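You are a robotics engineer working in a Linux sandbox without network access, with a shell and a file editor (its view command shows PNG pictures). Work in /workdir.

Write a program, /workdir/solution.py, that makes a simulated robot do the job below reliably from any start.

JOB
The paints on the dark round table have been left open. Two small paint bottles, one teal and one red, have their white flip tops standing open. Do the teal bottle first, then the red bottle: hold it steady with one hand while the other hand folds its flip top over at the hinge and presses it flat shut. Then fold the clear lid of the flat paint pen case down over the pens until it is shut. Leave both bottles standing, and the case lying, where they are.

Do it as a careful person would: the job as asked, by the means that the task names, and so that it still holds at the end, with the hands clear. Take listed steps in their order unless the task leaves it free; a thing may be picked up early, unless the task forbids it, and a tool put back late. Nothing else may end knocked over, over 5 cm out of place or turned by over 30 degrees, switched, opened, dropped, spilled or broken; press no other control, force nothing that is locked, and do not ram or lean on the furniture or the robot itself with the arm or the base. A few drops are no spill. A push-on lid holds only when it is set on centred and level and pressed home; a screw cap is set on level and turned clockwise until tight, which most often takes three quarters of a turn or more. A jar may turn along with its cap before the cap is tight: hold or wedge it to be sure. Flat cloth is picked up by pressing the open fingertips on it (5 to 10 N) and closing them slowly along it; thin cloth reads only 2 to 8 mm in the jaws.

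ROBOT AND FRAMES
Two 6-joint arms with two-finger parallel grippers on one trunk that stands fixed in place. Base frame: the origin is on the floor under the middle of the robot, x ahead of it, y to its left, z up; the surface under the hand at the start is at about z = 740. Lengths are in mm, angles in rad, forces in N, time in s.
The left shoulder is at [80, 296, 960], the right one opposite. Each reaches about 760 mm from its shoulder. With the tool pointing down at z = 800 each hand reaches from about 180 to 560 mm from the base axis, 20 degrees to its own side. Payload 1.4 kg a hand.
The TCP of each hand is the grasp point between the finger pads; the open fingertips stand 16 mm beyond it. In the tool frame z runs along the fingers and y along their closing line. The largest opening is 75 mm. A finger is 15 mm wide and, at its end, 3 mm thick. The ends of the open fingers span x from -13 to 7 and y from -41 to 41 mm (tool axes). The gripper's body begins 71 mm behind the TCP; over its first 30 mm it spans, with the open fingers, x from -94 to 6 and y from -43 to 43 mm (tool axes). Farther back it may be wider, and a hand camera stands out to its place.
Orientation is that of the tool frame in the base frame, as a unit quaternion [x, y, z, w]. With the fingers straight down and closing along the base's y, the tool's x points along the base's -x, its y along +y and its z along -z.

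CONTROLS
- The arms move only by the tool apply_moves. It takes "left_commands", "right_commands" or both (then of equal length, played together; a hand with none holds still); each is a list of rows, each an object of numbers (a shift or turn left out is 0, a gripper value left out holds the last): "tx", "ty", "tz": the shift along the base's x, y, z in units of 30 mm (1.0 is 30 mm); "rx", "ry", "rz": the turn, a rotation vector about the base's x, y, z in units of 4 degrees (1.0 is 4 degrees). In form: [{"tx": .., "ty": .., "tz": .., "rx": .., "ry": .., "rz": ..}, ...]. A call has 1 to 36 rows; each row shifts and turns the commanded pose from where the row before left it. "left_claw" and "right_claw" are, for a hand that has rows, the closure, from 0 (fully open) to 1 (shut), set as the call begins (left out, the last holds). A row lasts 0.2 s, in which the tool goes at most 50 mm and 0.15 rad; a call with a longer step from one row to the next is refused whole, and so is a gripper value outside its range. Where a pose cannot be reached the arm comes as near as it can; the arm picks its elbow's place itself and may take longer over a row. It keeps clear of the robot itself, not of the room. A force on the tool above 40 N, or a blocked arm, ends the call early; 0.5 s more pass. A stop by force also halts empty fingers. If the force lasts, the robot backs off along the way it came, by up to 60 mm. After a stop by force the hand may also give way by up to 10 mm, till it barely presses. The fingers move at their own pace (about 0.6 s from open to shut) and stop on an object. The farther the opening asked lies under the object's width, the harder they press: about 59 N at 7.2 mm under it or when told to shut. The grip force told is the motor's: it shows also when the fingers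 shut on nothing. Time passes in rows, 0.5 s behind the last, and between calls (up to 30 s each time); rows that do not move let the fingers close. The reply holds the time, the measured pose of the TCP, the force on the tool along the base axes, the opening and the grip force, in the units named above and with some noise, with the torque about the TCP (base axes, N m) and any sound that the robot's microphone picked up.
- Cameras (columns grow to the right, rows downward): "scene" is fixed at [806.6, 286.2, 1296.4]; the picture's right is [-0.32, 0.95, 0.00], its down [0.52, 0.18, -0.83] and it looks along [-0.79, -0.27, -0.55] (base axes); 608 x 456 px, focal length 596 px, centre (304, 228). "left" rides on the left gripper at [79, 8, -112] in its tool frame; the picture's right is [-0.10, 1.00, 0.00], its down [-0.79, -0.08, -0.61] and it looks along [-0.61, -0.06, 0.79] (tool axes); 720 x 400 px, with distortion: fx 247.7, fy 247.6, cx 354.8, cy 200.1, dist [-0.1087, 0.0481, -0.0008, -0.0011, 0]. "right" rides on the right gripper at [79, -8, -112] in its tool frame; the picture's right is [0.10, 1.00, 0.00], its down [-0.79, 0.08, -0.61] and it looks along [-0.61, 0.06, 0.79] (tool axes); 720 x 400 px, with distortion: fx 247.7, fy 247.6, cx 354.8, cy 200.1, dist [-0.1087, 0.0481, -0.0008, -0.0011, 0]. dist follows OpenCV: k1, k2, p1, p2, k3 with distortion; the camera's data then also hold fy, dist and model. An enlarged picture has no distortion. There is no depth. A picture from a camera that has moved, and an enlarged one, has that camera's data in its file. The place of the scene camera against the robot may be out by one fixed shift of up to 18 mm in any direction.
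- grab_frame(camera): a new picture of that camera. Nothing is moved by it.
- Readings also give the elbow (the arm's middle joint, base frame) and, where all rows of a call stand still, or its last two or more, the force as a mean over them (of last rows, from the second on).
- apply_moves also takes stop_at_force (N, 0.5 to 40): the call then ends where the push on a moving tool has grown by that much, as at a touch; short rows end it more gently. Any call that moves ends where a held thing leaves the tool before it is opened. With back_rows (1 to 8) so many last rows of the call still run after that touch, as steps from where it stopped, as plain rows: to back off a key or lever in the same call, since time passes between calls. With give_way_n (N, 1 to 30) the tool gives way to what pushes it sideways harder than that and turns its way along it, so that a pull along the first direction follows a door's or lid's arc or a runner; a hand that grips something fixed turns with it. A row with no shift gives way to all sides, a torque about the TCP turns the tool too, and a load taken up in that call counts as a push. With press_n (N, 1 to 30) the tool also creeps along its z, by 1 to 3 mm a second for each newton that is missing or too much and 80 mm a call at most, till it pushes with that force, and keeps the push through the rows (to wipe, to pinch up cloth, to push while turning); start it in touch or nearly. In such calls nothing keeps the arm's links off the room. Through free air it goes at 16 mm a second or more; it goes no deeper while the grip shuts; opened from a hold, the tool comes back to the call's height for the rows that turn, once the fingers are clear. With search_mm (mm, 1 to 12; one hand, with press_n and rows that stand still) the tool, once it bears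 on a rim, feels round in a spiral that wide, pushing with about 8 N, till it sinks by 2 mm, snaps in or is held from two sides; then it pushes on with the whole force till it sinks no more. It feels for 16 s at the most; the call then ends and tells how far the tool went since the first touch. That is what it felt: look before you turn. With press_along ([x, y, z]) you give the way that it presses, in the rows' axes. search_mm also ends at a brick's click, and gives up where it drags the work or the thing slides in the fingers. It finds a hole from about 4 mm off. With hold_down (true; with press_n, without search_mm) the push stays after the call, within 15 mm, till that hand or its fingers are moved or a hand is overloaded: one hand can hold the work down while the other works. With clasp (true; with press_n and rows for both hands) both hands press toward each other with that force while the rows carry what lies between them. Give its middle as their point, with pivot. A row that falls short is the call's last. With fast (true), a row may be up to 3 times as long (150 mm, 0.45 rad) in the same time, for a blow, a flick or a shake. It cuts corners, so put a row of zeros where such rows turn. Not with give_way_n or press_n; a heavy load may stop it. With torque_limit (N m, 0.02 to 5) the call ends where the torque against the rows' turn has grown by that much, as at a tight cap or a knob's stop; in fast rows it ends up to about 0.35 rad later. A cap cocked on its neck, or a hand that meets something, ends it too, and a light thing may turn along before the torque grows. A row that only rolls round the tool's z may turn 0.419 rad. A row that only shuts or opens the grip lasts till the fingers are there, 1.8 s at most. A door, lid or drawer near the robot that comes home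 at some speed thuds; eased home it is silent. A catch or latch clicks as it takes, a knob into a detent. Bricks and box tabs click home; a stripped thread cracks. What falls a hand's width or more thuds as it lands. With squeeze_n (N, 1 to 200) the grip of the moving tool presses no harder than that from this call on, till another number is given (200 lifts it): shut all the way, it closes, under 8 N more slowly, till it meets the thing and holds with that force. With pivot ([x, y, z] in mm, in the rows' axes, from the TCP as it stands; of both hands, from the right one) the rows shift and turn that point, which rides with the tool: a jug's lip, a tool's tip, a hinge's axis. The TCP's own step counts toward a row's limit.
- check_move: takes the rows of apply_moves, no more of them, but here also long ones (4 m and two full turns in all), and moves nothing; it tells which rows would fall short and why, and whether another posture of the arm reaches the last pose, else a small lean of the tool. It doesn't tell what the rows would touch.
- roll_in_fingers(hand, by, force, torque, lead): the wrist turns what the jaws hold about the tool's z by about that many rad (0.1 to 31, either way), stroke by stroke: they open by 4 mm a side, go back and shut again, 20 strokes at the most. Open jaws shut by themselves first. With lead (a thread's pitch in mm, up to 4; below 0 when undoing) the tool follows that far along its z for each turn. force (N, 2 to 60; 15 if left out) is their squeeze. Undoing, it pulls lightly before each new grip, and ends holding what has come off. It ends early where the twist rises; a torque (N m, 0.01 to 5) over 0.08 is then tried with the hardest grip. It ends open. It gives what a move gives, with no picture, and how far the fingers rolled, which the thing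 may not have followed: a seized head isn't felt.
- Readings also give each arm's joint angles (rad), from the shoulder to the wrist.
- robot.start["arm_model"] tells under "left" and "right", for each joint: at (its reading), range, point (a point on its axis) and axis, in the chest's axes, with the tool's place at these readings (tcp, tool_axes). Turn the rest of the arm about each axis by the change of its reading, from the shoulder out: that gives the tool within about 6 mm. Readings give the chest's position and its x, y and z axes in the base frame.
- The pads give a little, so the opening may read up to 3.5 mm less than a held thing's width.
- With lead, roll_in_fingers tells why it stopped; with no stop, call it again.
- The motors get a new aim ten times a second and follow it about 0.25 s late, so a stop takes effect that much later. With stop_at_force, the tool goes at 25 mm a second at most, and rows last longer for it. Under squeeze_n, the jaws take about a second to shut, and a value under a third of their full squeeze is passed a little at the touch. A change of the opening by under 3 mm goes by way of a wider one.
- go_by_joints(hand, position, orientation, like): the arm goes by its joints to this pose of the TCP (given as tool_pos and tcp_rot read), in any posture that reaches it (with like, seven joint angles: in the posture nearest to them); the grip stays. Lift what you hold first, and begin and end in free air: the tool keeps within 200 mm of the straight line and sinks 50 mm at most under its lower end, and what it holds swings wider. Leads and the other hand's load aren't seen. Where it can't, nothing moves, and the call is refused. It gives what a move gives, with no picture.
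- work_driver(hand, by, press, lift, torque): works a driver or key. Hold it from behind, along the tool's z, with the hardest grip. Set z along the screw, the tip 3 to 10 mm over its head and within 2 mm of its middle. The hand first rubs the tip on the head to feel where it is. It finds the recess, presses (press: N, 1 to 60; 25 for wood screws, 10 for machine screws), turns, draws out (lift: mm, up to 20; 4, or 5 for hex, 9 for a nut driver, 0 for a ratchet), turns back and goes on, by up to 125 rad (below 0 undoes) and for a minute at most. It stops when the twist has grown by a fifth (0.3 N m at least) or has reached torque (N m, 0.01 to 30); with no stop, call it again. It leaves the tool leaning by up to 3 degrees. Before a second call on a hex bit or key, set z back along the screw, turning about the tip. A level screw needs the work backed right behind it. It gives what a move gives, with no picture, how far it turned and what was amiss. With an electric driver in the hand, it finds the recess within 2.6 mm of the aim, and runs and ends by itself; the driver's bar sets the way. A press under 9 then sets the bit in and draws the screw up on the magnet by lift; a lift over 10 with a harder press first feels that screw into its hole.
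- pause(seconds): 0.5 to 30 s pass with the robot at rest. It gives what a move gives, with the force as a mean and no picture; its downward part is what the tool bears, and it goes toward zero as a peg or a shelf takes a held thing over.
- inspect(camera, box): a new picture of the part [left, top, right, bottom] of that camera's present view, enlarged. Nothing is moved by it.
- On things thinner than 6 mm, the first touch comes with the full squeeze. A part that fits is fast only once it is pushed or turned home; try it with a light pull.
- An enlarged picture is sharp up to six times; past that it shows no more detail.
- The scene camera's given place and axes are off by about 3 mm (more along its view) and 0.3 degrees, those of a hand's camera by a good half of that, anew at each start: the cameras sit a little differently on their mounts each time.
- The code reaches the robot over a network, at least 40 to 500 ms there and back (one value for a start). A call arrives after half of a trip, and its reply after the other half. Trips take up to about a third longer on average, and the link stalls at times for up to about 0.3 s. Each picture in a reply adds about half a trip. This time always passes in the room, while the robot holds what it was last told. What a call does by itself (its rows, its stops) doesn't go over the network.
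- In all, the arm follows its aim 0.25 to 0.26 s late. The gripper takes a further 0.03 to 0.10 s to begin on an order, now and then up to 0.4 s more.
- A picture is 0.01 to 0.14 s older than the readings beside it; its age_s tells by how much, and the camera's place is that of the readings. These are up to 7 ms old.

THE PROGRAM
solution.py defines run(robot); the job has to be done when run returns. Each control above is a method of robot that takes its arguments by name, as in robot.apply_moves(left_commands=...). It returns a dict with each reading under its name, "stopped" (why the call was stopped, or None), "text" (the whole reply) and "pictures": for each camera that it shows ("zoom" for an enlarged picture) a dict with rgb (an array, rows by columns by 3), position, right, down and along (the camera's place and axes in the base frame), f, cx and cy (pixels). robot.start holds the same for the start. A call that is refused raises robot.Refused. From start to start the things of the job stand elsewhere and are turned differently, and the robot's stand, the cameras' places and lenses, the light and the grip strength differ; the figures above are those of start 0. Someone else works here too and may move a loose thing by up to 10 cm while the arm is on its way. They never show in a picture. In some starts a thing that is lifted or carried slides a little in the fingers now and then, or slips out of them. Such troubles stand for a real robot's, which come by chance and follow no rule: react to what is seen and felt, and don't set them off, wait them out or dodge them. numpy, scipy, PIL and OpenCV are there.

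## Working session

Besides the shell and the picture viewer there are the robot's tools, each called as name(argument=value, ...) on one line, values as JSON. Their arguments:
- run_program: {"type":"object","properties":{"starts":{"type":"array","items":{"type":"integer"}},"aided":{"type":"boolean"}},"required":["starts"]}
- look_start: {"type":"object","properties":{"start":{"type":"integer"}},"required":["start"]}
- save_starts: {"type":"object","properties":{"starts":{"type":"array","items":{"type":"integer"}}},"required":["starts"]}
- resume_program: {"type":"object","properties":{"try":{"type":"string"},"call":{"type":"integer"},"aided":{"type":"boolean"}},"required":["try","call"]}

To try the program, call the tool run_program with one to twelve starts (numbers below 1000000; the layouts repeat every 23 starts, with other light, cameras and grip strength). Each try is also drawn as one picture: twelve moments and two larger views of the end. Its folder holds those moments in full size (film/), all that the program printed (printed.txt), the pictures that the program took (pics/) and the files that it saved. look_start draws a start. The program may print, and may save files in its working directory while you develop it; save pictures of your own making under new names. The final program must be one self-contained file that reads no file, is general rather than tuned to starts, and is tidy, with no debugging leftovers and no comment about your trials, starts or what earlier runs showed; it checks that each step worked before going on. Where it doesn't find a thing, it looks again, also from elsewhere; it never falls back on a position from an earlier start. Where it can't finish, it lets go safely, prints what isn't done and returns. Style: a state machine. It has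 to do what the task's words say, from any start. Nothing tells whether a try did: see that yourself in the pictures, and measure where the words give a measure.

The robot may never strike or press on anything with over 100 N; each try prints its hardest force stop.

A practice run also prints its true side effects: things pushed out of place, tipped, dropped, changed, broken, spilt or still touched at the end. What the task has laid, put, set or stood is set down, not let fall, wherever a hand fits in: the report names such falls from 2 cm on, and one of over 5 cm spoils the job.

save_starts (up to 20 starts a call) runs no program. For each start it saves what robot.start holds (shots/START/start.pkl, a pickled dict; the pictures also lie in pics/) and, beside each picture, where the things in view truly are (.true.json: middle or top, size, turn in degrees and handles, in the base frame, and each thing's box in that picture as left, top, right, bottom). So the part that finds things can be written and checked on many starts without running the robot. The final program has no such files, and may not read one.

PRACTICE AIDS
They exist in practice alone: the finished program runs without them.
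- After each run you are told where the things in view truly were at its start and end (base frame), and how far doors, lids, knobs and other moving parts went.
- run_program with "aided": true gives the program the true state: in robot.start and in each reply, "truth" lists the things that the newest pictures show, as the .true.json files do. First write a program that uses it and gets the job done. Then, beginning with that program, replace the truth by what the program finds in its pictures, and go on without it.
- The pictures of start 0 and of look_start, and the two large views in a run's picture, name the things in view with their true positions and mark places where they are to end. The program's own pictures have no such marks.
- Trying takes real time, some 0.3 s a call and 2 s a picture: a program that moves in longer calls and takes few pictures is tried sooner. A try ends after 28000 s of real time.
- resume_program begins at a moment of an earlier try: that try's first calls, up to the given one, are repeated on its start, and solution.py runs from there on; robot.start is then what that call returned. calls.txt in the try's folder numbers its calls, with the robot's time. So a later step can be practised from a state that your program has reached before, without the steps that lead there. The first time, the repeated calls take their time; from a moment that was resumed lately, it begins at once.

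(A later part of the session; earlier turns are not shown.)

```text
truly, at the end (base frame, mm): paint bottle middle [429.0, 50.0, 788.0], turned -180.0 degrees; paint bottle flip top middle [429.0, 50.0, 840.0], turned to -0.0 degrees (shut 0.0, open 150.0); paint bottle middle [305.0, -120.0, 788.0], turned -7.0 degrees; paint bottle flip top middle [305.0, -120.0, 840.0], turned to -0.0 degrees (shut 0.0, open 150.0); paint pen case lid middle [304.0, 10.0, 756.0], turned to -0.0 degrees (shut 0.0, open 170.0); lettering booklet middle [297.0, 311.0, 752.0], turned -109.0 degrees; stencil pad middle [281.0, 352.0, 742.0], turned -167.0 degrees; alphabet pad middle [337.0, 261.0, 747.0], turned -127.0 degrees; black tape weaving middle [473.0, 348.0, 742.0], turned -85.0 degrees; paint pen middle [300.0, 40.0, 749.0], turned -171.0 degrees; wooden tag middle [465.0, 526.0, 746.0], turned -159.0 degrees; paint palette middle [505.0, -179.0, 746.0], turned 180.0 degrees; wooden tag middle [465.0, 526.0, 742.0], turned -139.0 degrees; paint pen middle [302.0, 28.0, 749.0], turned -171.0 degrees; paint pen middle [304.0, 16.0, 749.0], turned -171.0 degrees; paint pen middle [309.0, -20.0, 749.0], turned -171.0 degrees
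truly, parts that move: paint bottle flip top turns from 0 (shut) to 150 (open) degrees: 110 at the start, 110 to 110 on the way, 110 at the end; paint bottle flip top turns from 0 (shut) to 150 (open) degrees: 110 at the start, 110 to 110 on the way, 110 at the end; paint pen case lid turns from 0 (shut) to 170 (open) degrees: 120 at the start, -0 to 120 on the way, -0 at the end; paint bottle flip top turns from 0 (shut) to 150 (open) degrees: -0 at the start, -0 to -0 on the way, -0 at the end; paint bottle flip top turns from 0 (shut) to 150 (open) degrees: 110 at the start, -0 to 110 on the way, -0 at the end; paint bottle flip top turns from 0 (shut) to 150 (open) degrees: 110 at the start, -0 to 110 on the way, -0 at the end; paint bottle flip top turns from 0 (shut) to 150 (open) degrees: -0 at the start, -0 to -0 on the way, -0 at the end
Both flip tops and the pen case are shut.

start 119: the program ran to its end; ended at 295 s after 148 calls; force stops 0; side effects: none; picture: runs/015_start119/film.png
truly, at the start (base frame, mm): paint bottle middle [430.0, 50.0, 788.0], turned 180.0 degrees; paint bottle flip top middle [430.0, 30.0, 850.0], turned to 110.0 degrees (shut 0.0, open 150.0); paint bottle middle [321.0, -119.0, 788.0], turned 29.0 degrees; paint bottle flip top middle [311.0, -101.0, 850.0], turned to 110.0 degrees (shut 0.0, open 150.0); paint pen case lid middle [314.0, -54.0, 793.0], turned to 120.0 degrees (shut 0.0, open 170.0); stencil pad middle [281.0, 352.0, 742.0], turned -167.0 degrees; lettering booklet middle [297.0, 311.0, 752.0], turned -109.0 degrees; paint pen middle [309.0, -20.0, 749.0], turned -172.0 degrees; paint pen middle [307.0, -8.0, 749.0], turned -172.0 degrees; alphabet pad middle [337.0, 261.0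, 747.0], turned -127.0 degrees; paint pen middle [306.0, 4.0, 749.0], turned -172.0 degrees; paint pen middle [304.0, 16.0, 749.0], turned -172.0 degrees; wooden tag middle [465.0, 526.0, 746.0], turned -159.0 degrees; paint pen case middle [305.0, 10.0, 747.0], turned -172.0 degrees; wooden tag middle [465.0, 526.0, 742.0], turned -139.0 degrees; paint pen middle [302.0, 27.0, 749.0], turned -172.0 degrees
truly, at the end (base frame, mm): paint bottle middle [427.0, 50.0, 788.0], turned -179.0 degrees; paint bottle flip top middle [427.0, 50.0, 840.0], turned to -0.0 degrees (shut 0.0, open 150.0); paint bottle middle [318.0, -119.0, 788.0], turned 27.0 degrees; paint bottle flip top middle [318.0, -120.0, 840.0], turned to -0.0 degrees (shut 0.0, open 150.0); paint pen case lid middle [306.0, 23.0, 756.0], turned to -0.0 degrees (shut 0.0, open 170.0); lettering booklet middle [297.0, 311.0, 752.0], turned -109.0 degrees; alphabet pad middle [337.0, 261.0, 747.0], turned -127.0 degrees; black tape weaving middle [473.0, 348.0, 742.0], turned -85.0 degrees; paint pen middle [301.0, 52.0, 749.0], turned -171.0 degrees; paint pen middle [303.0, 40.0, 749.0], turned -171.0 degrees; wooden tag middle [465.0, 526.0, 746.0], turned -159.0 degrees; wooden tag middle [465.0, 526.0, 742.0], turned -139.0 degrees; paint palette middle [505.0, -179.0, 746.0], turned 180.0 degrees; paint pen middle [305.0, 28.0, 749.0], turned -171.0 degrees; paint pen case middle [306.0, 22.0, 747.0], turned -171.0 degrees; paint pen middle [307.0, 17.0, 749.0], turned -171.0 degrees
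truly, parts that move: paint bottle flip top turns from 0 (shut) to 150 (open) degrees: 110 at the start, 110 to 110 on the way, 110 at the end; paint bottle flip top turns from 0 (shut) to 150 (open) degrees: 110 at the start, 110 to 110 on the way, 110 at the end; paint pen case lid turns from 0 (shut) to 170 (open) degrees: 120 at the start, -0 to 120 on the way, -0 at the end; paint bottle flip top turns from 0 (shut) to 150 (open) degrees: -0 at the start, -0 to -0 on the way, -0 at the end; paint bottle flip top turns from 0 (shut) to 150 (open) degrees: 110 at the start, -0 to 110 on the way, -0 at the end; paint bottle flip top turns from 0 (shut) to 150 (open) degrees: 110 at the start, -0 to 110 on the way, -0 at the end; paint bottle flip top turns from 0 (shut) to 150 (open) degrees: 110 at the start, -0 to 110 on the way, -0 at the end
Both flip tops and the pen case are shut.

start 120: the program ran to its end; ended at 189 s after 88 calls; force stops 0; side effects: none; picture: runs/015_start120/film.png
truly, at the start (base frame, mm): paint bottle middle [401.0, 143.0, 788.0], turned 179.0 degrees; paint bottle flip top middle [401.0, 123.0, 850.0], turned to 110.0 degrees (shut 0.0, open 150.0); paint bottle middle [327.0, -75.0, 788.0], turned -87.0 degrees; paint bottle flip top middle [347.0, -74.0, 850.0], turned to 110.0 degrees (shut 0.0, open 150.0); paint pen case lid middle [314.0, -4.0, 793.0], turned to 120.0 degrees (shut 0.0, open 170.0); paint pen middle [309.0, 30.0, 749.0], turned -172.0 degrees; paint pen middle [307.0, 42.0, 749.0], turned -172.0 degrees; alphabet pad middle [337.0, 311.0, 747.0], turned -127.0 degrees; paint pen middle [306.0, 54.0, 749.0], turned -172.0 degrees; paint pen middle [300.0, 89.0, 749.0],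 turned -172.0 degrees; paint pen middle [304.0, 66.0, 749.0], turned -172.0 degrees; paint pen middle [302.0, 78.0, 749.0], turned -172.0 degrees; paint pen case middle [305.0, 60.0, 747.0], turned -172.0 degrees; lettering booklet middle [297.0, 361.0, 752.0], turned -108.0 degrees; stencil pad middle [281.0, 402.0, 742.0], turned -167.0 degrees; wiggle eye bag middle [551.0, 94.0, 763.0], turned -168.0 degrees
truly, at the end (base frame, mm): paint bottle middle [401.0, 142.0, 788.0], turned -180.0 degrees; paint bottle flip top middle [401.0, 143.0, 840.0], turned to -0.0 degrees (shut 0.0, open 150.0); paint bottle middle [327.0, -74.0, 788.0], turned -86.0 degrees; paint bottle flip top middle [327.0, -74.0, 840.0], turned to -0.0 degrees (shut 0.0, open 150.0); paint pen case lid middle [304.0, 61.0, 756.0], turned to -0.0 degrees (shut 0.0, open 170.0); lettering booklet middle [297.0, 361.0, 752.0], turned -108.0 degrees; alphabet pad middle [337.0, 311.0, 747.0], turned -127.0 degrees; stencil pad middle [281.0, 402.0, 742.0], turned -167.0 degrees; black tape weaving middle [473.0, 398.0, 742.0], turned -85.0 degrees; paint pen middle [300.0, 90.0, 749.0], turned -171.0 degrees; paint pen middle [302.0, 78.0, 749.0], turned -171.0 degrees; paint pen middle [303.0, 66.0, 749.0], turned -171.0 degrees; paint pen case middle [304.0, 60.0, 747.0], turned -171.0 degrees; paint pen middle [305.0, 54.0, 749.0], turned -171.0 degrees; paint pen middle [307.0, 42.0, 749.0], turned -171.0 degrees; paint pen middle [309.0, 31.0, 749.0], turned -171.0 degrees
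truly, parts that move: paint bottle flip top turns from 0 (shut) to 150 (open) degrees: 110 at the start, 110 to 110 on the way, 110 at the end; paint bottle flip top turns from 0 (shut) to 150 (open) degrees: 110 at the start, 110 to 110 on the way, 110 at the end; paint pen case lid turns from 0 (shut) to 170 (open) degrees: 120 at the start, -0 to 120 on the way, -0 at the end; paint bottle flip top turns from 0 (shut) to 150 (open) degrees: 110 at the start, -0 to 110 on the way, -0 at the end; paint bottle flip top turns from 0 (shut) to 150 (open) degrees: -0 at the start, -0 to -0 on the way, -0 at the end; paint bottle flip top turns from 0 (shut) to 150 (open) degrees: -0 at the start, -0 to -0 on the way, -0 at the end; paint bottle flip top turns from 0 (shut) to 150 (open) degrees: 110 at the start, 110 to 110 on the way, 110 at the end; paint bottle flip top turns from 0 (shut) to 150 (open) degrees: 110 at the start, 110 to 110 on the way, 110 at the end
Both flip tops and the pen case are shut.

start 121: the program ran to its end; ended at 201 s after 100 calls; force stops 0; side effects: none; picture: runs/015_start121/film.png
truly, at the start (base frame, mm): paint bottle middle [430.0, 100.0, 788.0], turned 180.0 degrees; paint bottle flip top middle [430.0, 80.0, 850.0], turned to 110.0 degrees (shut 0.0, open 150.0); paint bottle middle [387.0, -56.0, 788.0], turned -126.0 degrees; paint bottle flip top middle [403.0, -68.0, 850.0], turned to 110.0 degrees (shut 0.0, open 150.0); paint pen case lid middle [314.0, -4.0, 793.0], turned to 120.0 degrees (shut 0.0, open 170.0); paint pen middle [300.0, 89.0, 749.0], turned -172.0 degrees; paint pen middle [302.0, 77.0, 749.0], turned -172.0 degrees; paint pen middle [304.0, 66.0, 749.0], turned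 -172.0 degrees; paint pen middle [306.0, 54.0, 749.0], turned -172.0 degrees; paint pen case middle [305.0, 60.0, 747.0], turned -172.0 degrees; paint pen middle [307.0, 42.0, 749.0], turned -172.0 degrees; paint pen middle [309.0, 30.0, 749.0], turned -172.0 degrees; alphabet pad middle [337.0, 311.0, 747.0], turned -127.0 degrees; paint palette middle [505.0, -129.0, 746.0], turned 180.0 degrees; lettering booklet middle [297.0, 361.0, 752.0], turned -109.0 degrees; wiggle eye bag middle [551.0, 94.0, 763.0], turned -169.0 degrees
truly, at the end (base frame, mm): paint bottle middle [430.0, 99.0, 788.0], turned -180.0 degrees; paint bottle flip top middle [430.0, 100.0, 840.0], turned to -0.0 degrees (shut 0.0, open 150.0); paint bottle middle [385.0, -56.0, 788.0], turned -125.0 degrees; paint bottle flip top middle [385.0, -56.0, 840.0], turned to -0.0 degrees (shut 0.0, open 150.0); paint pen case lid middle [305.0, 60.0, 756.0], turned to -0.0 degrees (shut 0.0, open 170.0); lettering booklet middle [297.0, 361.0, 752.0], turned -109.0 degrees; alphabet pad middle [337.0, 311.0, 747.0], turned -127.0 degrees; stencil pad middle [281.0, 402.0, 742.0], turned -167.0 degrees; black tape weaving middle [473.0, 398.0, 742.0], turned -85.0 degrees; paint pen middle [300.0, 89.0, 749.0], turned -172.0 degrees; paint pen middle [302.0, 78.0, 749.0], turned -172.0 degrees; paint pen middle [304.0, 66.0, 749.0], turned -172.0 degrees; paint pen case middle [305.0, 60.0, 747.0], turned -172.0 degrees; paint pen middle [306.0, 54.0, 749.0], turned -172.0 degrees; paint pen middle [307.0, 42.0, 749.0], turned -172.0 degrees; paint pen middle [309.0, 30.0, 749.0], turned -172.0 degrees
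truly, parts that move: paint bottle flip top turns from 0 (shut) to 150 (open) degrees: 110 at the start, -0 to 110 on the way, -0 at the end; paint bottle flip top turns from 0 (shut) to 150 (open) degrees: 110 at the start, 110 to 110 on the way, 110 at the end; paint pen case lid turns from 0 (shut) to 170 (open) degrees: 120 at the start, -0 to 120 on the way, -0 at the end; paint bottle flip top turns from 0 (shut) to 150 (open) degrees: -0 at the start, -0 to -0 on the way, -0 at the end; paint bottle flip top turns from 0 (shut) to 150 (open) degrees: 110 at the start, -0 to 110 on the way, -0 at the end; paint bottle flip top turns from 0 (shut) to 150 (open) degrees: 110 at the start, -0 to 110 on the way, -0 at the end
Both flip tops and the pen case are shut.

start 122: the program ran to its end; ended at 194 s after 90 calls; force stops 0; side effects: none; picture: runs/015_start122/film.png
truly, at the start (base frame, mm): paint bottle middle [430.0, 100.0, 788.0], turned -180.0 degrees; paint bottle flip top middle [430.0, 80.0, 850.0], turned to 110.0 degrees (shut 0.0, open 150.0); paint bottle middle [354.0, -116.0, 788.0], turned -112.0 degrees; paint bottle flip top middle [373.0, -123.0, 850.0], turned to 110.0 degrees (shut 0.0, open 150.0); paint pen case lid middle [314.0, -4.0, 793.0], turned to 120.0 degrees (shut 0.0, open 170.0); stencil pad middle [281.0, 402.0, 742.0], turned -167.0 degrees; lettering booklet middle [297.0, 361.0, 752.0], turned -108.0 degrees; alphabet pad middle [337.0, 311.0, 747.0], turned -127.0 degrees; paint pen middle [309.0, 30.0, 749.0], turned -172.0 degrees; paint pen middle [307.0, 42.0, 749.0], turned -172.0 degrees; paint pen middle [306.0, 54.0, 749.0], turned -172.0 degrees; paint pen middle [304.0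, 66.0, 749.0], turned -172.0 degrees; paint pen case middle [305.0, 60.0, 747.0], turned -172.0 degrees; paint pen middle [302.0, 78.0, 749.0], turned -172.0 degrees; black tape weaving middle [473.0, 398.0, 742.0], turned -85.0 degrees; paint pen middle [300.0, 89.0, 749.0], turned -172.0 degrees
truly, at the end (base frame, mm): paint bottle middle [428.0, 100.0, 788.0], turned 180.0 degrees; paint bottle flip top middle [428.0, 100.0, 840.0], turned to -0.0 degrees (shut 0.0, open 150.0); paint bottle middle [355.0, -116.0, 788.0], turned -112.0 degrees; paint bottle flip top middle [354.0, -116.0, 840.0], turned to -0.0 degrees (shut 0.0, open 150.0); paint pen case lid middle [305.0, 60.0, 756.0], turned to -0.0 degrees (shut 0.0, open 170.0); lettering booklet middle [297.0, 361.0, 752.0], turned -108.0 degrees; alphabet pad middle [337.0, 311.0, 747.0], turned -127.0 degrees; stencil pad middle [281.0, 402.0, 742.0], turned -167.0 degrees; black tape weaving middle [473.0, 398.0, 742.0], turned -85.0 degrees; paint pen middle [300.0, 90.0, 749.0], turned -171.0 degrees; paint pen middle [302.0, 78.0, 749.0], turned -171.0 degrees; paint pen middle [304.0, 66.0, 749.0], turned -171.0 degrees; paint pen case middle [305.0, 60.0, 747.0], turned -171.0 degrees; paint pen middle [306.0, 54.0, 749.0], turned -171.0 degrees; paint pen middle [307.0, 42.0, 749.0], turned -171.0 degrees; paint pen middle [309.0, 30.0, 749.0], turned -171.0 degrees
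truly, parts that move: paint bottle flip top turns from 0 (shut) to 150 (open) degrees: 110 at the start, 110 to 110 on the way, 110 at the end; paint bottle flip top turns from 0 (shut) to 150 (open) degrees: 110 at the start, -0 to 110 on the way, -0 at the end; paint pen case lid turns from 0 (shut) to 170 (open) degrees: 120 at the start, -0 to 120 on the way, -0 at the end; paint bottle flip top turns from 0 (shut) to 150 (open) degrees: -0 at the start, -0 to -0 on the way, -0 at the end; paint bottle flip top turns from 0 (shut) to 150 (open) degrees: 110 at the start, -0 to 110 on the way, -0 at the end; paint bottle flip top turns from 0 (shut) to 150 (open) degrees: 110 at the start, 110 to 110 on the way, 110 at the end
Both flip tops and the pen case are shut.

start 123: the program ran to its end; ended at 191 s after 89 calls; force stops 0; side effects: none; picture: runs/015_start123/film.png
truly, at the start (base frame, mm): paint bottle middle [430.0, 100.0, 788.0], turned 180.0 degrees; paint bottle flip top middle [430.0, 80.0, 850.0], turned to 110.0 degrees (shut 0.0, open 150.0); paint bottle middle [367.0, -152.0, 788.0], turned 115.0 degrees; paint bottle flip top middle [349.0, -161.0, 850.0], turned to 110.0 degrees (shut 0.0, open 150.0); paint pen case lid middle [314.0, -4.0, 793.0], turned to 120.0 degrees (shut 0.0, open 170.0); paint pen middle [300.0, 89.0, 749.0], turned -172.0 degrees; paint pen middle [302.0, 77.0, 749.0], turned -172.0 degrees; paint pen middle [304.0, 66.0, 749.0], turned -172.0 degrees; paint pen middle [306.0, 54.0, 749.0], turned -172.0 degrees; paint pen middle [307.0, 42.0, 749.0], turned -172.0 degrees; paint pen case middle [305.0, 60.0, 747.0], turned -172.0 degrees; paint pen middle [309.0, 30.0, 749.0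], turned -172.0 degrees; alphabet pad middle [337.0, 311.0, 747.0], turned -127.0 degrees; wiggle eye bag middle [551.0, 94.0, 763.0], turned -169.0 degrees; paint palette middle [505.0, -129.0, 746.0], turned 180.0 degrees; lettering booklet middle [297.0, 361.0, 752.0], turned -109.0 degrees
truly, at the end (base frame, mm): paint bottle middle [429.0, 99.0, 788.0], turned -180.0 degrees; paint bottle flip top middle [429.0, 100.0, 840.0], turned to -0.0 degrees (shut 0.0, open 150.0); paint bottle middle [366.0, -152.0, 788.0], turned 115.0 degrees; paint bottle flip top middle [367.0, -152.0, 840.0], turned to -0.0 degrees (shut 0.0, open 150.0); paint pen case lid middle [304.0, 61.0, 756.0], turned to -0.0 degrees (shut 0.0, open 170.0); lettering booklet middle [297.0, 361.0, 752.0], turned -109.0 degrees; alphabet pad middle [337.0, 311.0, 747.0], turned -127.0 degrees; stencil pad middle [281.0, 402.0, 742.0], turned -167.0 degrees; black tape weaving middle [473.0, 398.0, 742.0], turned -85.0 degrees; paint pen middle [300.0, 90.0, 749.0], turned -172.0 degrees; paint pen middle [302.0, 78.0, 749.0], turned -172.0 degrees; paint pen middle [304.0, 66.0, 749.0], turned -172.0 degrees; paint pen case middle [304.0, 60.0, 747.0], turned -172.0 degrees; paint pen middle [305.0, 54.0, 749.0], turned -172.0 degrees; paint pen middle [307.0, 42.0, 749.0], turned -171.0 degrees; paint pen middle [309.0, 30.0, 749.0], turned -172.0 degrees
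truly, parts that move: paint bottle flip top turns from 0 (shut) to 150 (open) degrees: 110 at the start, 110 to 110 on the way, 110 at the end; paint bottle flip top turns from 0 (shut) to 150 (open) degrees: 110 at the start, 110 to 110 on the way, 110 at the end; paint pen case lid turns from 0 (shut) to 170 (open) degrees: 120 at the start, -0 to 120 on the way, -0 at the end; paint bottle flip top turns from 0 (shut) to 150 (open) degrees: -0 at the start, -0 to -0 on the way, -0 at the end; paint bottle flip top turns from 0 (shut) to 150 (open) degrees: 110 at the start, -0 to 110 on the way, -0 at the end; paint bottle flip top turns from 0 (shut) to 150 (open) degrees: 110 at the start, -0 to 110 on the way, -0 at the end; paint bottle flip top turns from 0 (shut) to 150 (open) degrees: -0 at the start, -0 to -0 on the way, -0 at the end
Both flip tops and the pen case are shut.

start 124: the program ran to its end; ended at 208 s after 93 calls; force stops 0; side effects: none; picture: runs/015_start124/film.png
truly, at the start (base frame, mm): paint bottle middle [430.0, 100.0, 788.0], turned 180.0 degrees; paint bottle flip top middle [430.0, 80.0, 850.0], turned to 110.0 degrees (shut 0.0, open 150.0); paint bottle middle [312.0, -77.0, 788.0], turned -117.0 degrees; paint bottle flip top middle [330.0, -86.0, 850.0], turned to 110.0 degrees (shut 0.0, open 150.0); paint pen case lid middle [314.0, -4.0, 793.0], turned to 120.0 degrees (shut 0.0, open 170.0); paint pen middle [300.0, 89.0, 749.0], turned -172.0 degrees; paint pen middle [302.0, 77.0, 749.0], turned -172.0 degrees; paint pen middle [304.0, 66.0, 749.0], turned -172.0 degrees; paint pen middle [306.0, 54.0, 749.0], turned -172.0 degrees; paint pen case middle [305.0, 60.0, 747.0], turned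 -172.0 degrees; paint pen middle [307.0, 42.0, 749.0], turned -172.0 degrees; paint pen middle [309.0, 30.0, 749.0], turned -172.0 degrees; alphabet pad middle [337.0, 311.0, 747.0], turned -127.0 degrees; paint palette middle [505.0, -129.0, 746.0], turned 180.0 degrees; lettering booklet middle [297.0, 361.0, 752.0], turned -109.0 degrees; wiggle eye bag middle [551.0, 94.0, 763.0], turned -169.0 degrees
truly, at the end (base frame, mm): paint bottle middle [430.0, 100.0, 788.0], turned 180.0 degrees; paint bottle flip top middle [430.0, 101.0, 840.0], turned to -0.0 degrees (shut 0.0, open 150.0); paint bottle middle [313.0, -77.0, 788.0], turned -118.0 degrees; paint bottle flip top middle [312.0, -76.0, 840.0], turned to -0.0 degrees (shut 0.0, open 150.0); paint pen case lid middle [304.0, 61.0, 756.0], turned to -0.0 degrees (shut 0.0, open 170.0); lettering booklet middle [297.0, 361.0, 752.0], turned -109.0 degrees; alphabet pad middle [337.0, 311.0, 747.0], turned -127.0 degrees; stencil pad middle [281.0, 402.0, 742.0], turned -167.0 degrees; black tape weaving middle [473.0, 398.0, 742.0], turned -85.0 degrees; paint pen middle [300.0, 90.0, 749.0], turned -171.0 degrees; paint pen middle [302.0, 78.0, 749.0], turned -171.0 degrees; paint pen middle [304.0, 66.0, 749.0], turned -171.0 degrees; paint pen case middle [304.0, 60.0, 747.0], turned -171.0 degrees; paint pen middle [305.0, 54.0, 749.0], turned -171.0 degrees; paint pen middle [307.0, 42.0, 749.0], turned -171.0 degrees; paint pen middle [309.0, 30.0, 749.0], turned -171.0 degrees
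truly, parts that move: paint bottle flip top turns from 0 (shut) to 150 (open) degrees: 110 at the start, -0 to 110 on the way, -0 at the end; paint bottle flip top turns from 0 (shut) to 150 (open) degrees: 110 at the start, -0 to 110 on the way, -0 at the end; paint pen case lid turns from 0 (shut) to 170 (open) degrees: 120 at the start, -0 to 120 on the way, -0 at the end; paint bottle flip top turns from 0 (shut) to 150 (open) degrees: 110 at the start, 110 to 110 on the way, 110 at the end; paint bottle flip top turns from 0 (shut) to 150 (open) degrees: -0 at the start, -0 to -0 on the way, -0 at the end; paint bottle flip top turns from 0 (shut) to 150 (open) degrees: 110 at the start, -0 to 110 on the way, -0 at the end; paint bottle flip top turns from 0 (shut) to 150 (open) degrees: 110 at the start, 110 to 110 on the way, 110 at the end; paint bottle flip top turns from 0 (shut) to 150 (open) degrees: -0 at the start, -0 to -0 on the way, -0 at the end
Both flip tops and the pen case are shut.

start 125: the program ran to its end; ended at 185 s after 91 calls; force stops 0; side effects: none; picture: runs/015_start125/film.png
truly, at the start (base frame, mm): paint bottle middle [430.0, 150.0, 788.0], turned 180.0 degrees; paint bottle flip top middle [430.0, 130.0, 850.0], turned to 110.0 degrees (shut 0.0, open 150.0); paint bottle middle [353.0, -82.0, 788.0], turned 71.0 degrees; paint bottle flip top middle [334.0, -76.0, 850.0], turned to 110.0 degrees (shut 0.0, open 150.0); paint pen case lid middle [314.0, 46.0, 793.0], turned to 120.0 degrees (shut 0.0, open 170.0); stencil pad middle [281.0, 452.0, 742.0], turned -167.0 degrees; lettering booklet middle [297.0, 411.0, 752.0], turned -109.0 degrees; paint pen middle [309.0, 80.0, 749.0],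 turned -172.0 degrees; paint pen middle [307.0, 92.0, 749.0], turned -172.0 degrees; paint pen middle [306.0, 104.0, 749.0], turned -172.0 degrees; alphabet pad middle [337.0, 361.0, 747.0], turned -127.0 degrees; paint pen middle [304.0, 116.0, 749.0], turned -172.0 degrees; paint pen case middle [305.0, 110.0, 747.0], turned -172.0 degrees; paint pen middle [302.0, 127.0, 749.0], turned -172.0 degrees; paint pen middle [300.0, 139.0, 749.0], turned -172.0 degrees; paint palette middle [505.0, -79.0, 746.0], turned 180.0 degrees
truly, at the end (base frame, mm): paint bottle middle [428.0, 150.0, 788.0], turned 180.0 degrees; paint bottle flip top middle [428.0, 150.0, 840.0], turned to -0.0 degrees (shut 0.0, open 150.0); paint bottle middle [351.0, -82.0, 788.0], turned 71.0 degrees; paint bottle flip top middle [351.0, -82.0, 840.0], turned to -0.0 degrees (shut 0.0, open 150.0); paint pen case lid middle [305.0, 110.0, 756.0], turned to -0.0 degrees (shut 0.0, open 170.0); lettering booklet middle [297.0, 411.0, 752.0], turned -109.0 degrees; alphabet pad middle [337.0, 361.0, 747.0], turned -127.0 degrees; stencil pad middle [281.0, 452.0, 742.0], turned -167.0 degrees; paint pen middle [300.0, 140.0, 749.0], turned -171.0 degrees; paint pen middle [302.0, 128.0, 749.0], turned -171.0 degrees; paint pen middle [304.0, 116.0, 749.0], turned -171.0 degrees; paint pen case middle [305.0, 110.0, 747.0], turned -171.0 degrees; paint pen middle [305.0, 104.0, 749.0], turned -171.0 degrees; paint pen middle [307.0, 92.0, 749.0], turned -171.0 degrees; black tape weaving middle [473.0, 448.0, 742.0], turned -85.0 degrees; paint pen middle [309.0, 80.0, 749.0], turned -171.0 degrees
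truly, parts that move: paint bottle flip top turns from 0 (shut) to 150 (open) degrees: 110 at the start, 110 to 110 on the way, 110 at the end; paint bottle flip top turns from 0 (shut) to 150 (open) degrees: 110 at the start, 110 to 110 on the way, 110 at the end; paint pen case lid turns from 0 (shut) to 170 (open) degrees: 120 at the start, -0 to 120 on the way, -0 at the end; paint bottle flip top turns from 0 (shut) to 150 (open) degrees: -0 at the start, -0 to -0 on the way, -0 at the end; paint bottle flip top turns from 0 (shut) to 150 (open) degrees: 110 at the start, -0 to 110 on the way, -0 at the end; paint bottle flip top turns from 0 (shut) to 150 (open) degrees: -0 at the start, -0 to -0 on the way, -0 at the end; paint bottle flip top turns from 0 (shut) to 150 (open) degrees: -0 at the start, -0 to -0 on the way, -0 at the end; paint bottle flip top turns from 0 (shut) to 150 (open) degrees: 110 at the start, -0 to 110 on the way, -0 at the end
Both flip tops and the pen case are shut.

start 126: the program ran to its end; ended at 169 s after 91 calls; force stops 0; side effects: none; picture: runs/015_start126/film.png
truly, at the start (base frame, mm): paint bottle middle [430.0, 100.0, 788.0], turned 180.0 degrees; paint bottle flip top middle [430.0, 80.0, 850.0], turned to 110.0 degrees (shut 0.0, open 150.0); paint bottle middle [359.0, -111.0, 788.0], turned -76.0 degrees; paint bottle flip top middle [378.0, -106.0, 850.0], turned to 110.0 degrees (shut 0.0, open 150.0); paint pen case lid middle [314.0, -4.0, 793.0], turned to 120.0 degrees (shut 0.0, open 170.0); paint pen middle [300.0, 89.0, 749.0], turned -172.0 degrees; paint pen middle [302.0, 77.0, 749.0], turned -172.0 degrees; paint pen middle [304.0, 66.0, 749.0], turned -172.0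 degrees; paint pen middle [306.0, 54.0, 749.0], turned -172.0 degrees; paint pen case middle [305.0, 60.0, 747.0], turned -172.0 degrees; paint pen middle [307.0, 42.0, 749.0], turned -172.0 degrees; paint pen middle [309.0, 30.0, 749.0], turned -172.0 degrees; alphabet pad middle [337.0, 311.0, 747.0], turned -127.0 degrees; paint palette middle [505.0, -129.0, 746.0], turned 180.0 degrees; lettering booklet middle [297.0, 361.0, 752.0], turned -109.0 degrees; wiggle eye bag middle [551.0, 94.0, 763.0], turned -169.0 degrees
truly, at the end (base frame, mm): paint bottle middle [429.0, 100.0, 788.0], turned -180.0 degrees; paint bottle flip top middle [429.0, 100.0, 840.0], turned to -0.0 degrees (shut 0.0, open 150.0); paint bottle middle [361.0, -111.0, 788.0], turned -75.0 degrees; paint bottle flip top middle [360.0, -111.0, 840.0], turned to -0.0 degrees (shut 0.0, open 150.0); paint pen case lid middle [305.0, 60.0, 756.0], turned to -0.0 degrees (shut 0.0, open 170.0); lettering booklet middle [297.0, 361.0, 752.0], turned -109.0 degrees; alphabet pad middle [337.0, 311.0, 747.0], turned -127.0 degrees; stencil pad middle [281.0, 402.0, 742.0], turned -167.0 degrees; black tape weaving middle [473.0, 398.0, 742.0], turned -85.0 degrees; paint pen middle [300.0, 89.0, 749.0], turned -172.0 degrees; paint pen middle [302.0, 78.0, 749.0], turned -172.0 degrees; paint pen middle [304.0, 66.0, 749.0], turned -172.0 degrees; paint pen case middle [305.0, 60.0, 747.0], turned -172.0 degrees; paint pen middle [306.0, 54.0, 749.0], turned -172.0 degrees; paint pen middle [307.0, 42.0, 749.0], turned -172.0 degrees; paint pen middle [309.0, 30.0, 749.0], turned -172.0 degrees
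truly, parts that move: paint bottle flip top turns from 0 (shut) to 150 (open) degrees: 110 at the start, 110 to 110 on the way, 110 at the end; paint bottle flip top turns from 0 (shut) to 150 (open) degrees: 110 at the start, 110 to 110 on the way, 110 at the end; paint pen case lid turns from 0 (shut) to 170 (open) degrees: 120 at the start, -0 to 120 on the way, -0 at the end; paint bottle flip top turns from 0 (shut) to 150 (open) degrees: -0 at the start, -0 to -0 on the way, -0 at the end; paint bottle flip top turns from 0 (shut) to 150 (open) degrees: 110 at the start, -0 to 110 on the way, -0 at the end; paint bottle flip top turns from 0 (shut) to 150 (open) degrees: -0 at the start, -0 to -0 on the way, -0 at the end; paint bottle flip top turns from 0 (shut) to 150 (open) degrees: 110 at the start, -0 to 110 on the way, -0 at the end; paint bottle flip top turns from 0 (shut) to 150 (open) degrees: -0 at the start, -0 to -0 on the way, -0 at the end
Both flip tops and the pen case are shut.
```

```bash
cd /workdir; ls runs/015_start119 runs/015_start119/pics | head -30; cut -c1-170 runs/015_start119/calls.txt | sed -n 55,150p
```

```text
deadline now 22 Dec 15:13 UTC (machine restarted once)
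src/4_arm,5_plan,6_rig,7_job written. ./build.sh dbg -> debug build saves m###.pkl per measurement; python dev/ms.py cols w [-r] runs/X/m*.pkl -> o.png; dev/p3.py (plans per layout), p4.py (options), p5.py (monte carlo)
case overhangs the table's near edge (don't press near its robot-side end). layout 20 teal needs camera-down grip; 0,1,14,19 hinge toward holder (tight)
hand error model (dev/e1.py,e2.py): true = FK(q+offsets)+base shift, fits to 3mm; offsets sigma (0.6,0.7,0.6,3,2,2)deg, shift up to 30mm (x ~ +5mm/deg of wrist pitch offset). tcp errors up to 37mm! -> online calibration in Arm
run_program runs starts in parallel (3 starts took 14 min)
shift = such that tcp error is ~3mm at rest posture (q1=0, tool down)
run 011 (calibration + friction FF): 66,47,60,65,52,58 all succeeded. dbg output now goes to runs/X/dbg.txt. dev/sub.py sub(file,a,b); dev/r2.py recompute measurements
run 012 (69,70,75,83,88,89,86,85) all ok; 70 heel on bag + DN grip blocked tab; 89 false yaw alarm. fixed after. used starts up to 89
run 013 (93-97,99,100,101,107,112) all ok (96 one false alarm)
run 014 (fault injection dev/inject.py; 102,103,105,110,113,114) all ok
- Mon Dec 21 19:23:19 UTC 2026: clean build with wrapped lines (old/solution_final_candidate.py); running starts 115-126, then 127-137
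runs/015_start119:
calls.txt
film
film.png
pics
printed.txt
solution.py

runs/015_start119/pics:
000_left.json
000_left.png
000_right.json
000_right.png
000_scene.json
000_scene.png
004_left.json
004_left.png
005_zoom.json
005_zoom.png
006_zoom.json
006_zoom.png
007_zoom.json
007_zoom.png
008_right.json
008_right.png
009_zoom.json
009_zoom.png
010_zoom.json
010_zoom.png
011_zoom.json
55 98.9 s apply_moves
56 105.8 s apply_moves
57 106.0 s inspect
58 107.7 s apply_moves
59 109.8 s apply_moves
60 111.2 s apply_moves
61 112.5 s apply_moves
62 113.7 s apply_moves
63 115.0 s apply_moves
64 116.5 s apply_moves
65 118.4 s apply_moves
66 118.6 s inspect
67 126.3 s apply_moves
68 128.2 s apply_moves
69 129.9 s apply_moves
70 132.1 s apply_moves
71 132.3 s inspect
72 137.9 s apply_moves
73 149.9 s apply_moves
74 150.1 s inspect
75 150.5 s inspect
76 151.0 s inspect
77 154.3 s apply_moves
78 154.5 s inspect
79 156.7 s apply_moves
80 158.4 s apply_moves
81 160.3 s apply_moves
82 161.9 s apply_moves
83 164.4 s apply_moves
84 166.7 s apply_moves
85 168.8 s apply_moves
86 170.0 s apply_moves
87 171.3 s apply_moves
88 172.6 s apply_moves
89 173.8 s apply_moves
90 175.1 s apply_moves
91 176.4 s apply_moves
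92 177.6 s apply_moves
93 179.9 s apply_moves
94 183.8 s apply_moves
95 183.9 s inspect
96 188.2 s apply_moves
97 188.4 s inspect
98 190.7 s apply_moves
99 192.0 s apply_moves
100 193.6 s apply_moves
101 195.3 s apply_moves
102 197.0 s apply_moves
103 199.2 s apply_moves
104 201.6 s apply_moves
105 203.4 s apply_moves
106 204.7 s apply_moves
107 205.9 s apply_moves
108 207.2 s apply_moves
109 208.6 s apply_moves
110 209.8 s apply_moves
111 211.1 s apply_moves
112 212.4 s apply_moves
113 214.6 s apply_moves
114 218.5 s apply_moves
115 218.7 s inspect
116 225.9 s apply_moves
117 229.0 s apply_moves
118 232.1 s apply_moves
119 232.3 s inspect
120 233.3 s inspect
121 233.8 s inspect
122 234.3 s grab_frame
123 234.5 s grab_frame
124 244.0 s apply_moves
125 251.9 s apply_moves
126 253.4 s apply_moves
127 253.6 s inspect
128 254.0 s inspect
129 254.5 s inspect
130 258.4 s apply_moves
131 260.3 s apply_moves
132 262.0 s apply_moves
133 263.6 s apply_moves
134 265.3 s apply_moves
135 267.6 s apply_moves
136 269.8 s apply_moves
137 271.7 s apply_moves
138 273.0 s apply_moves
139 274.3 s apply_moves
140 275.6 s apply_moves
141 276.9 s apply_moves
142 278.1 s apply_moves
143 279.4 s apply_moves
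144 280.7 s apply_moves
145 282.9 s apply_moves
146 286.2 s apply_moves
147 286.4 s inspect
148 294.7 s apply_moves
```

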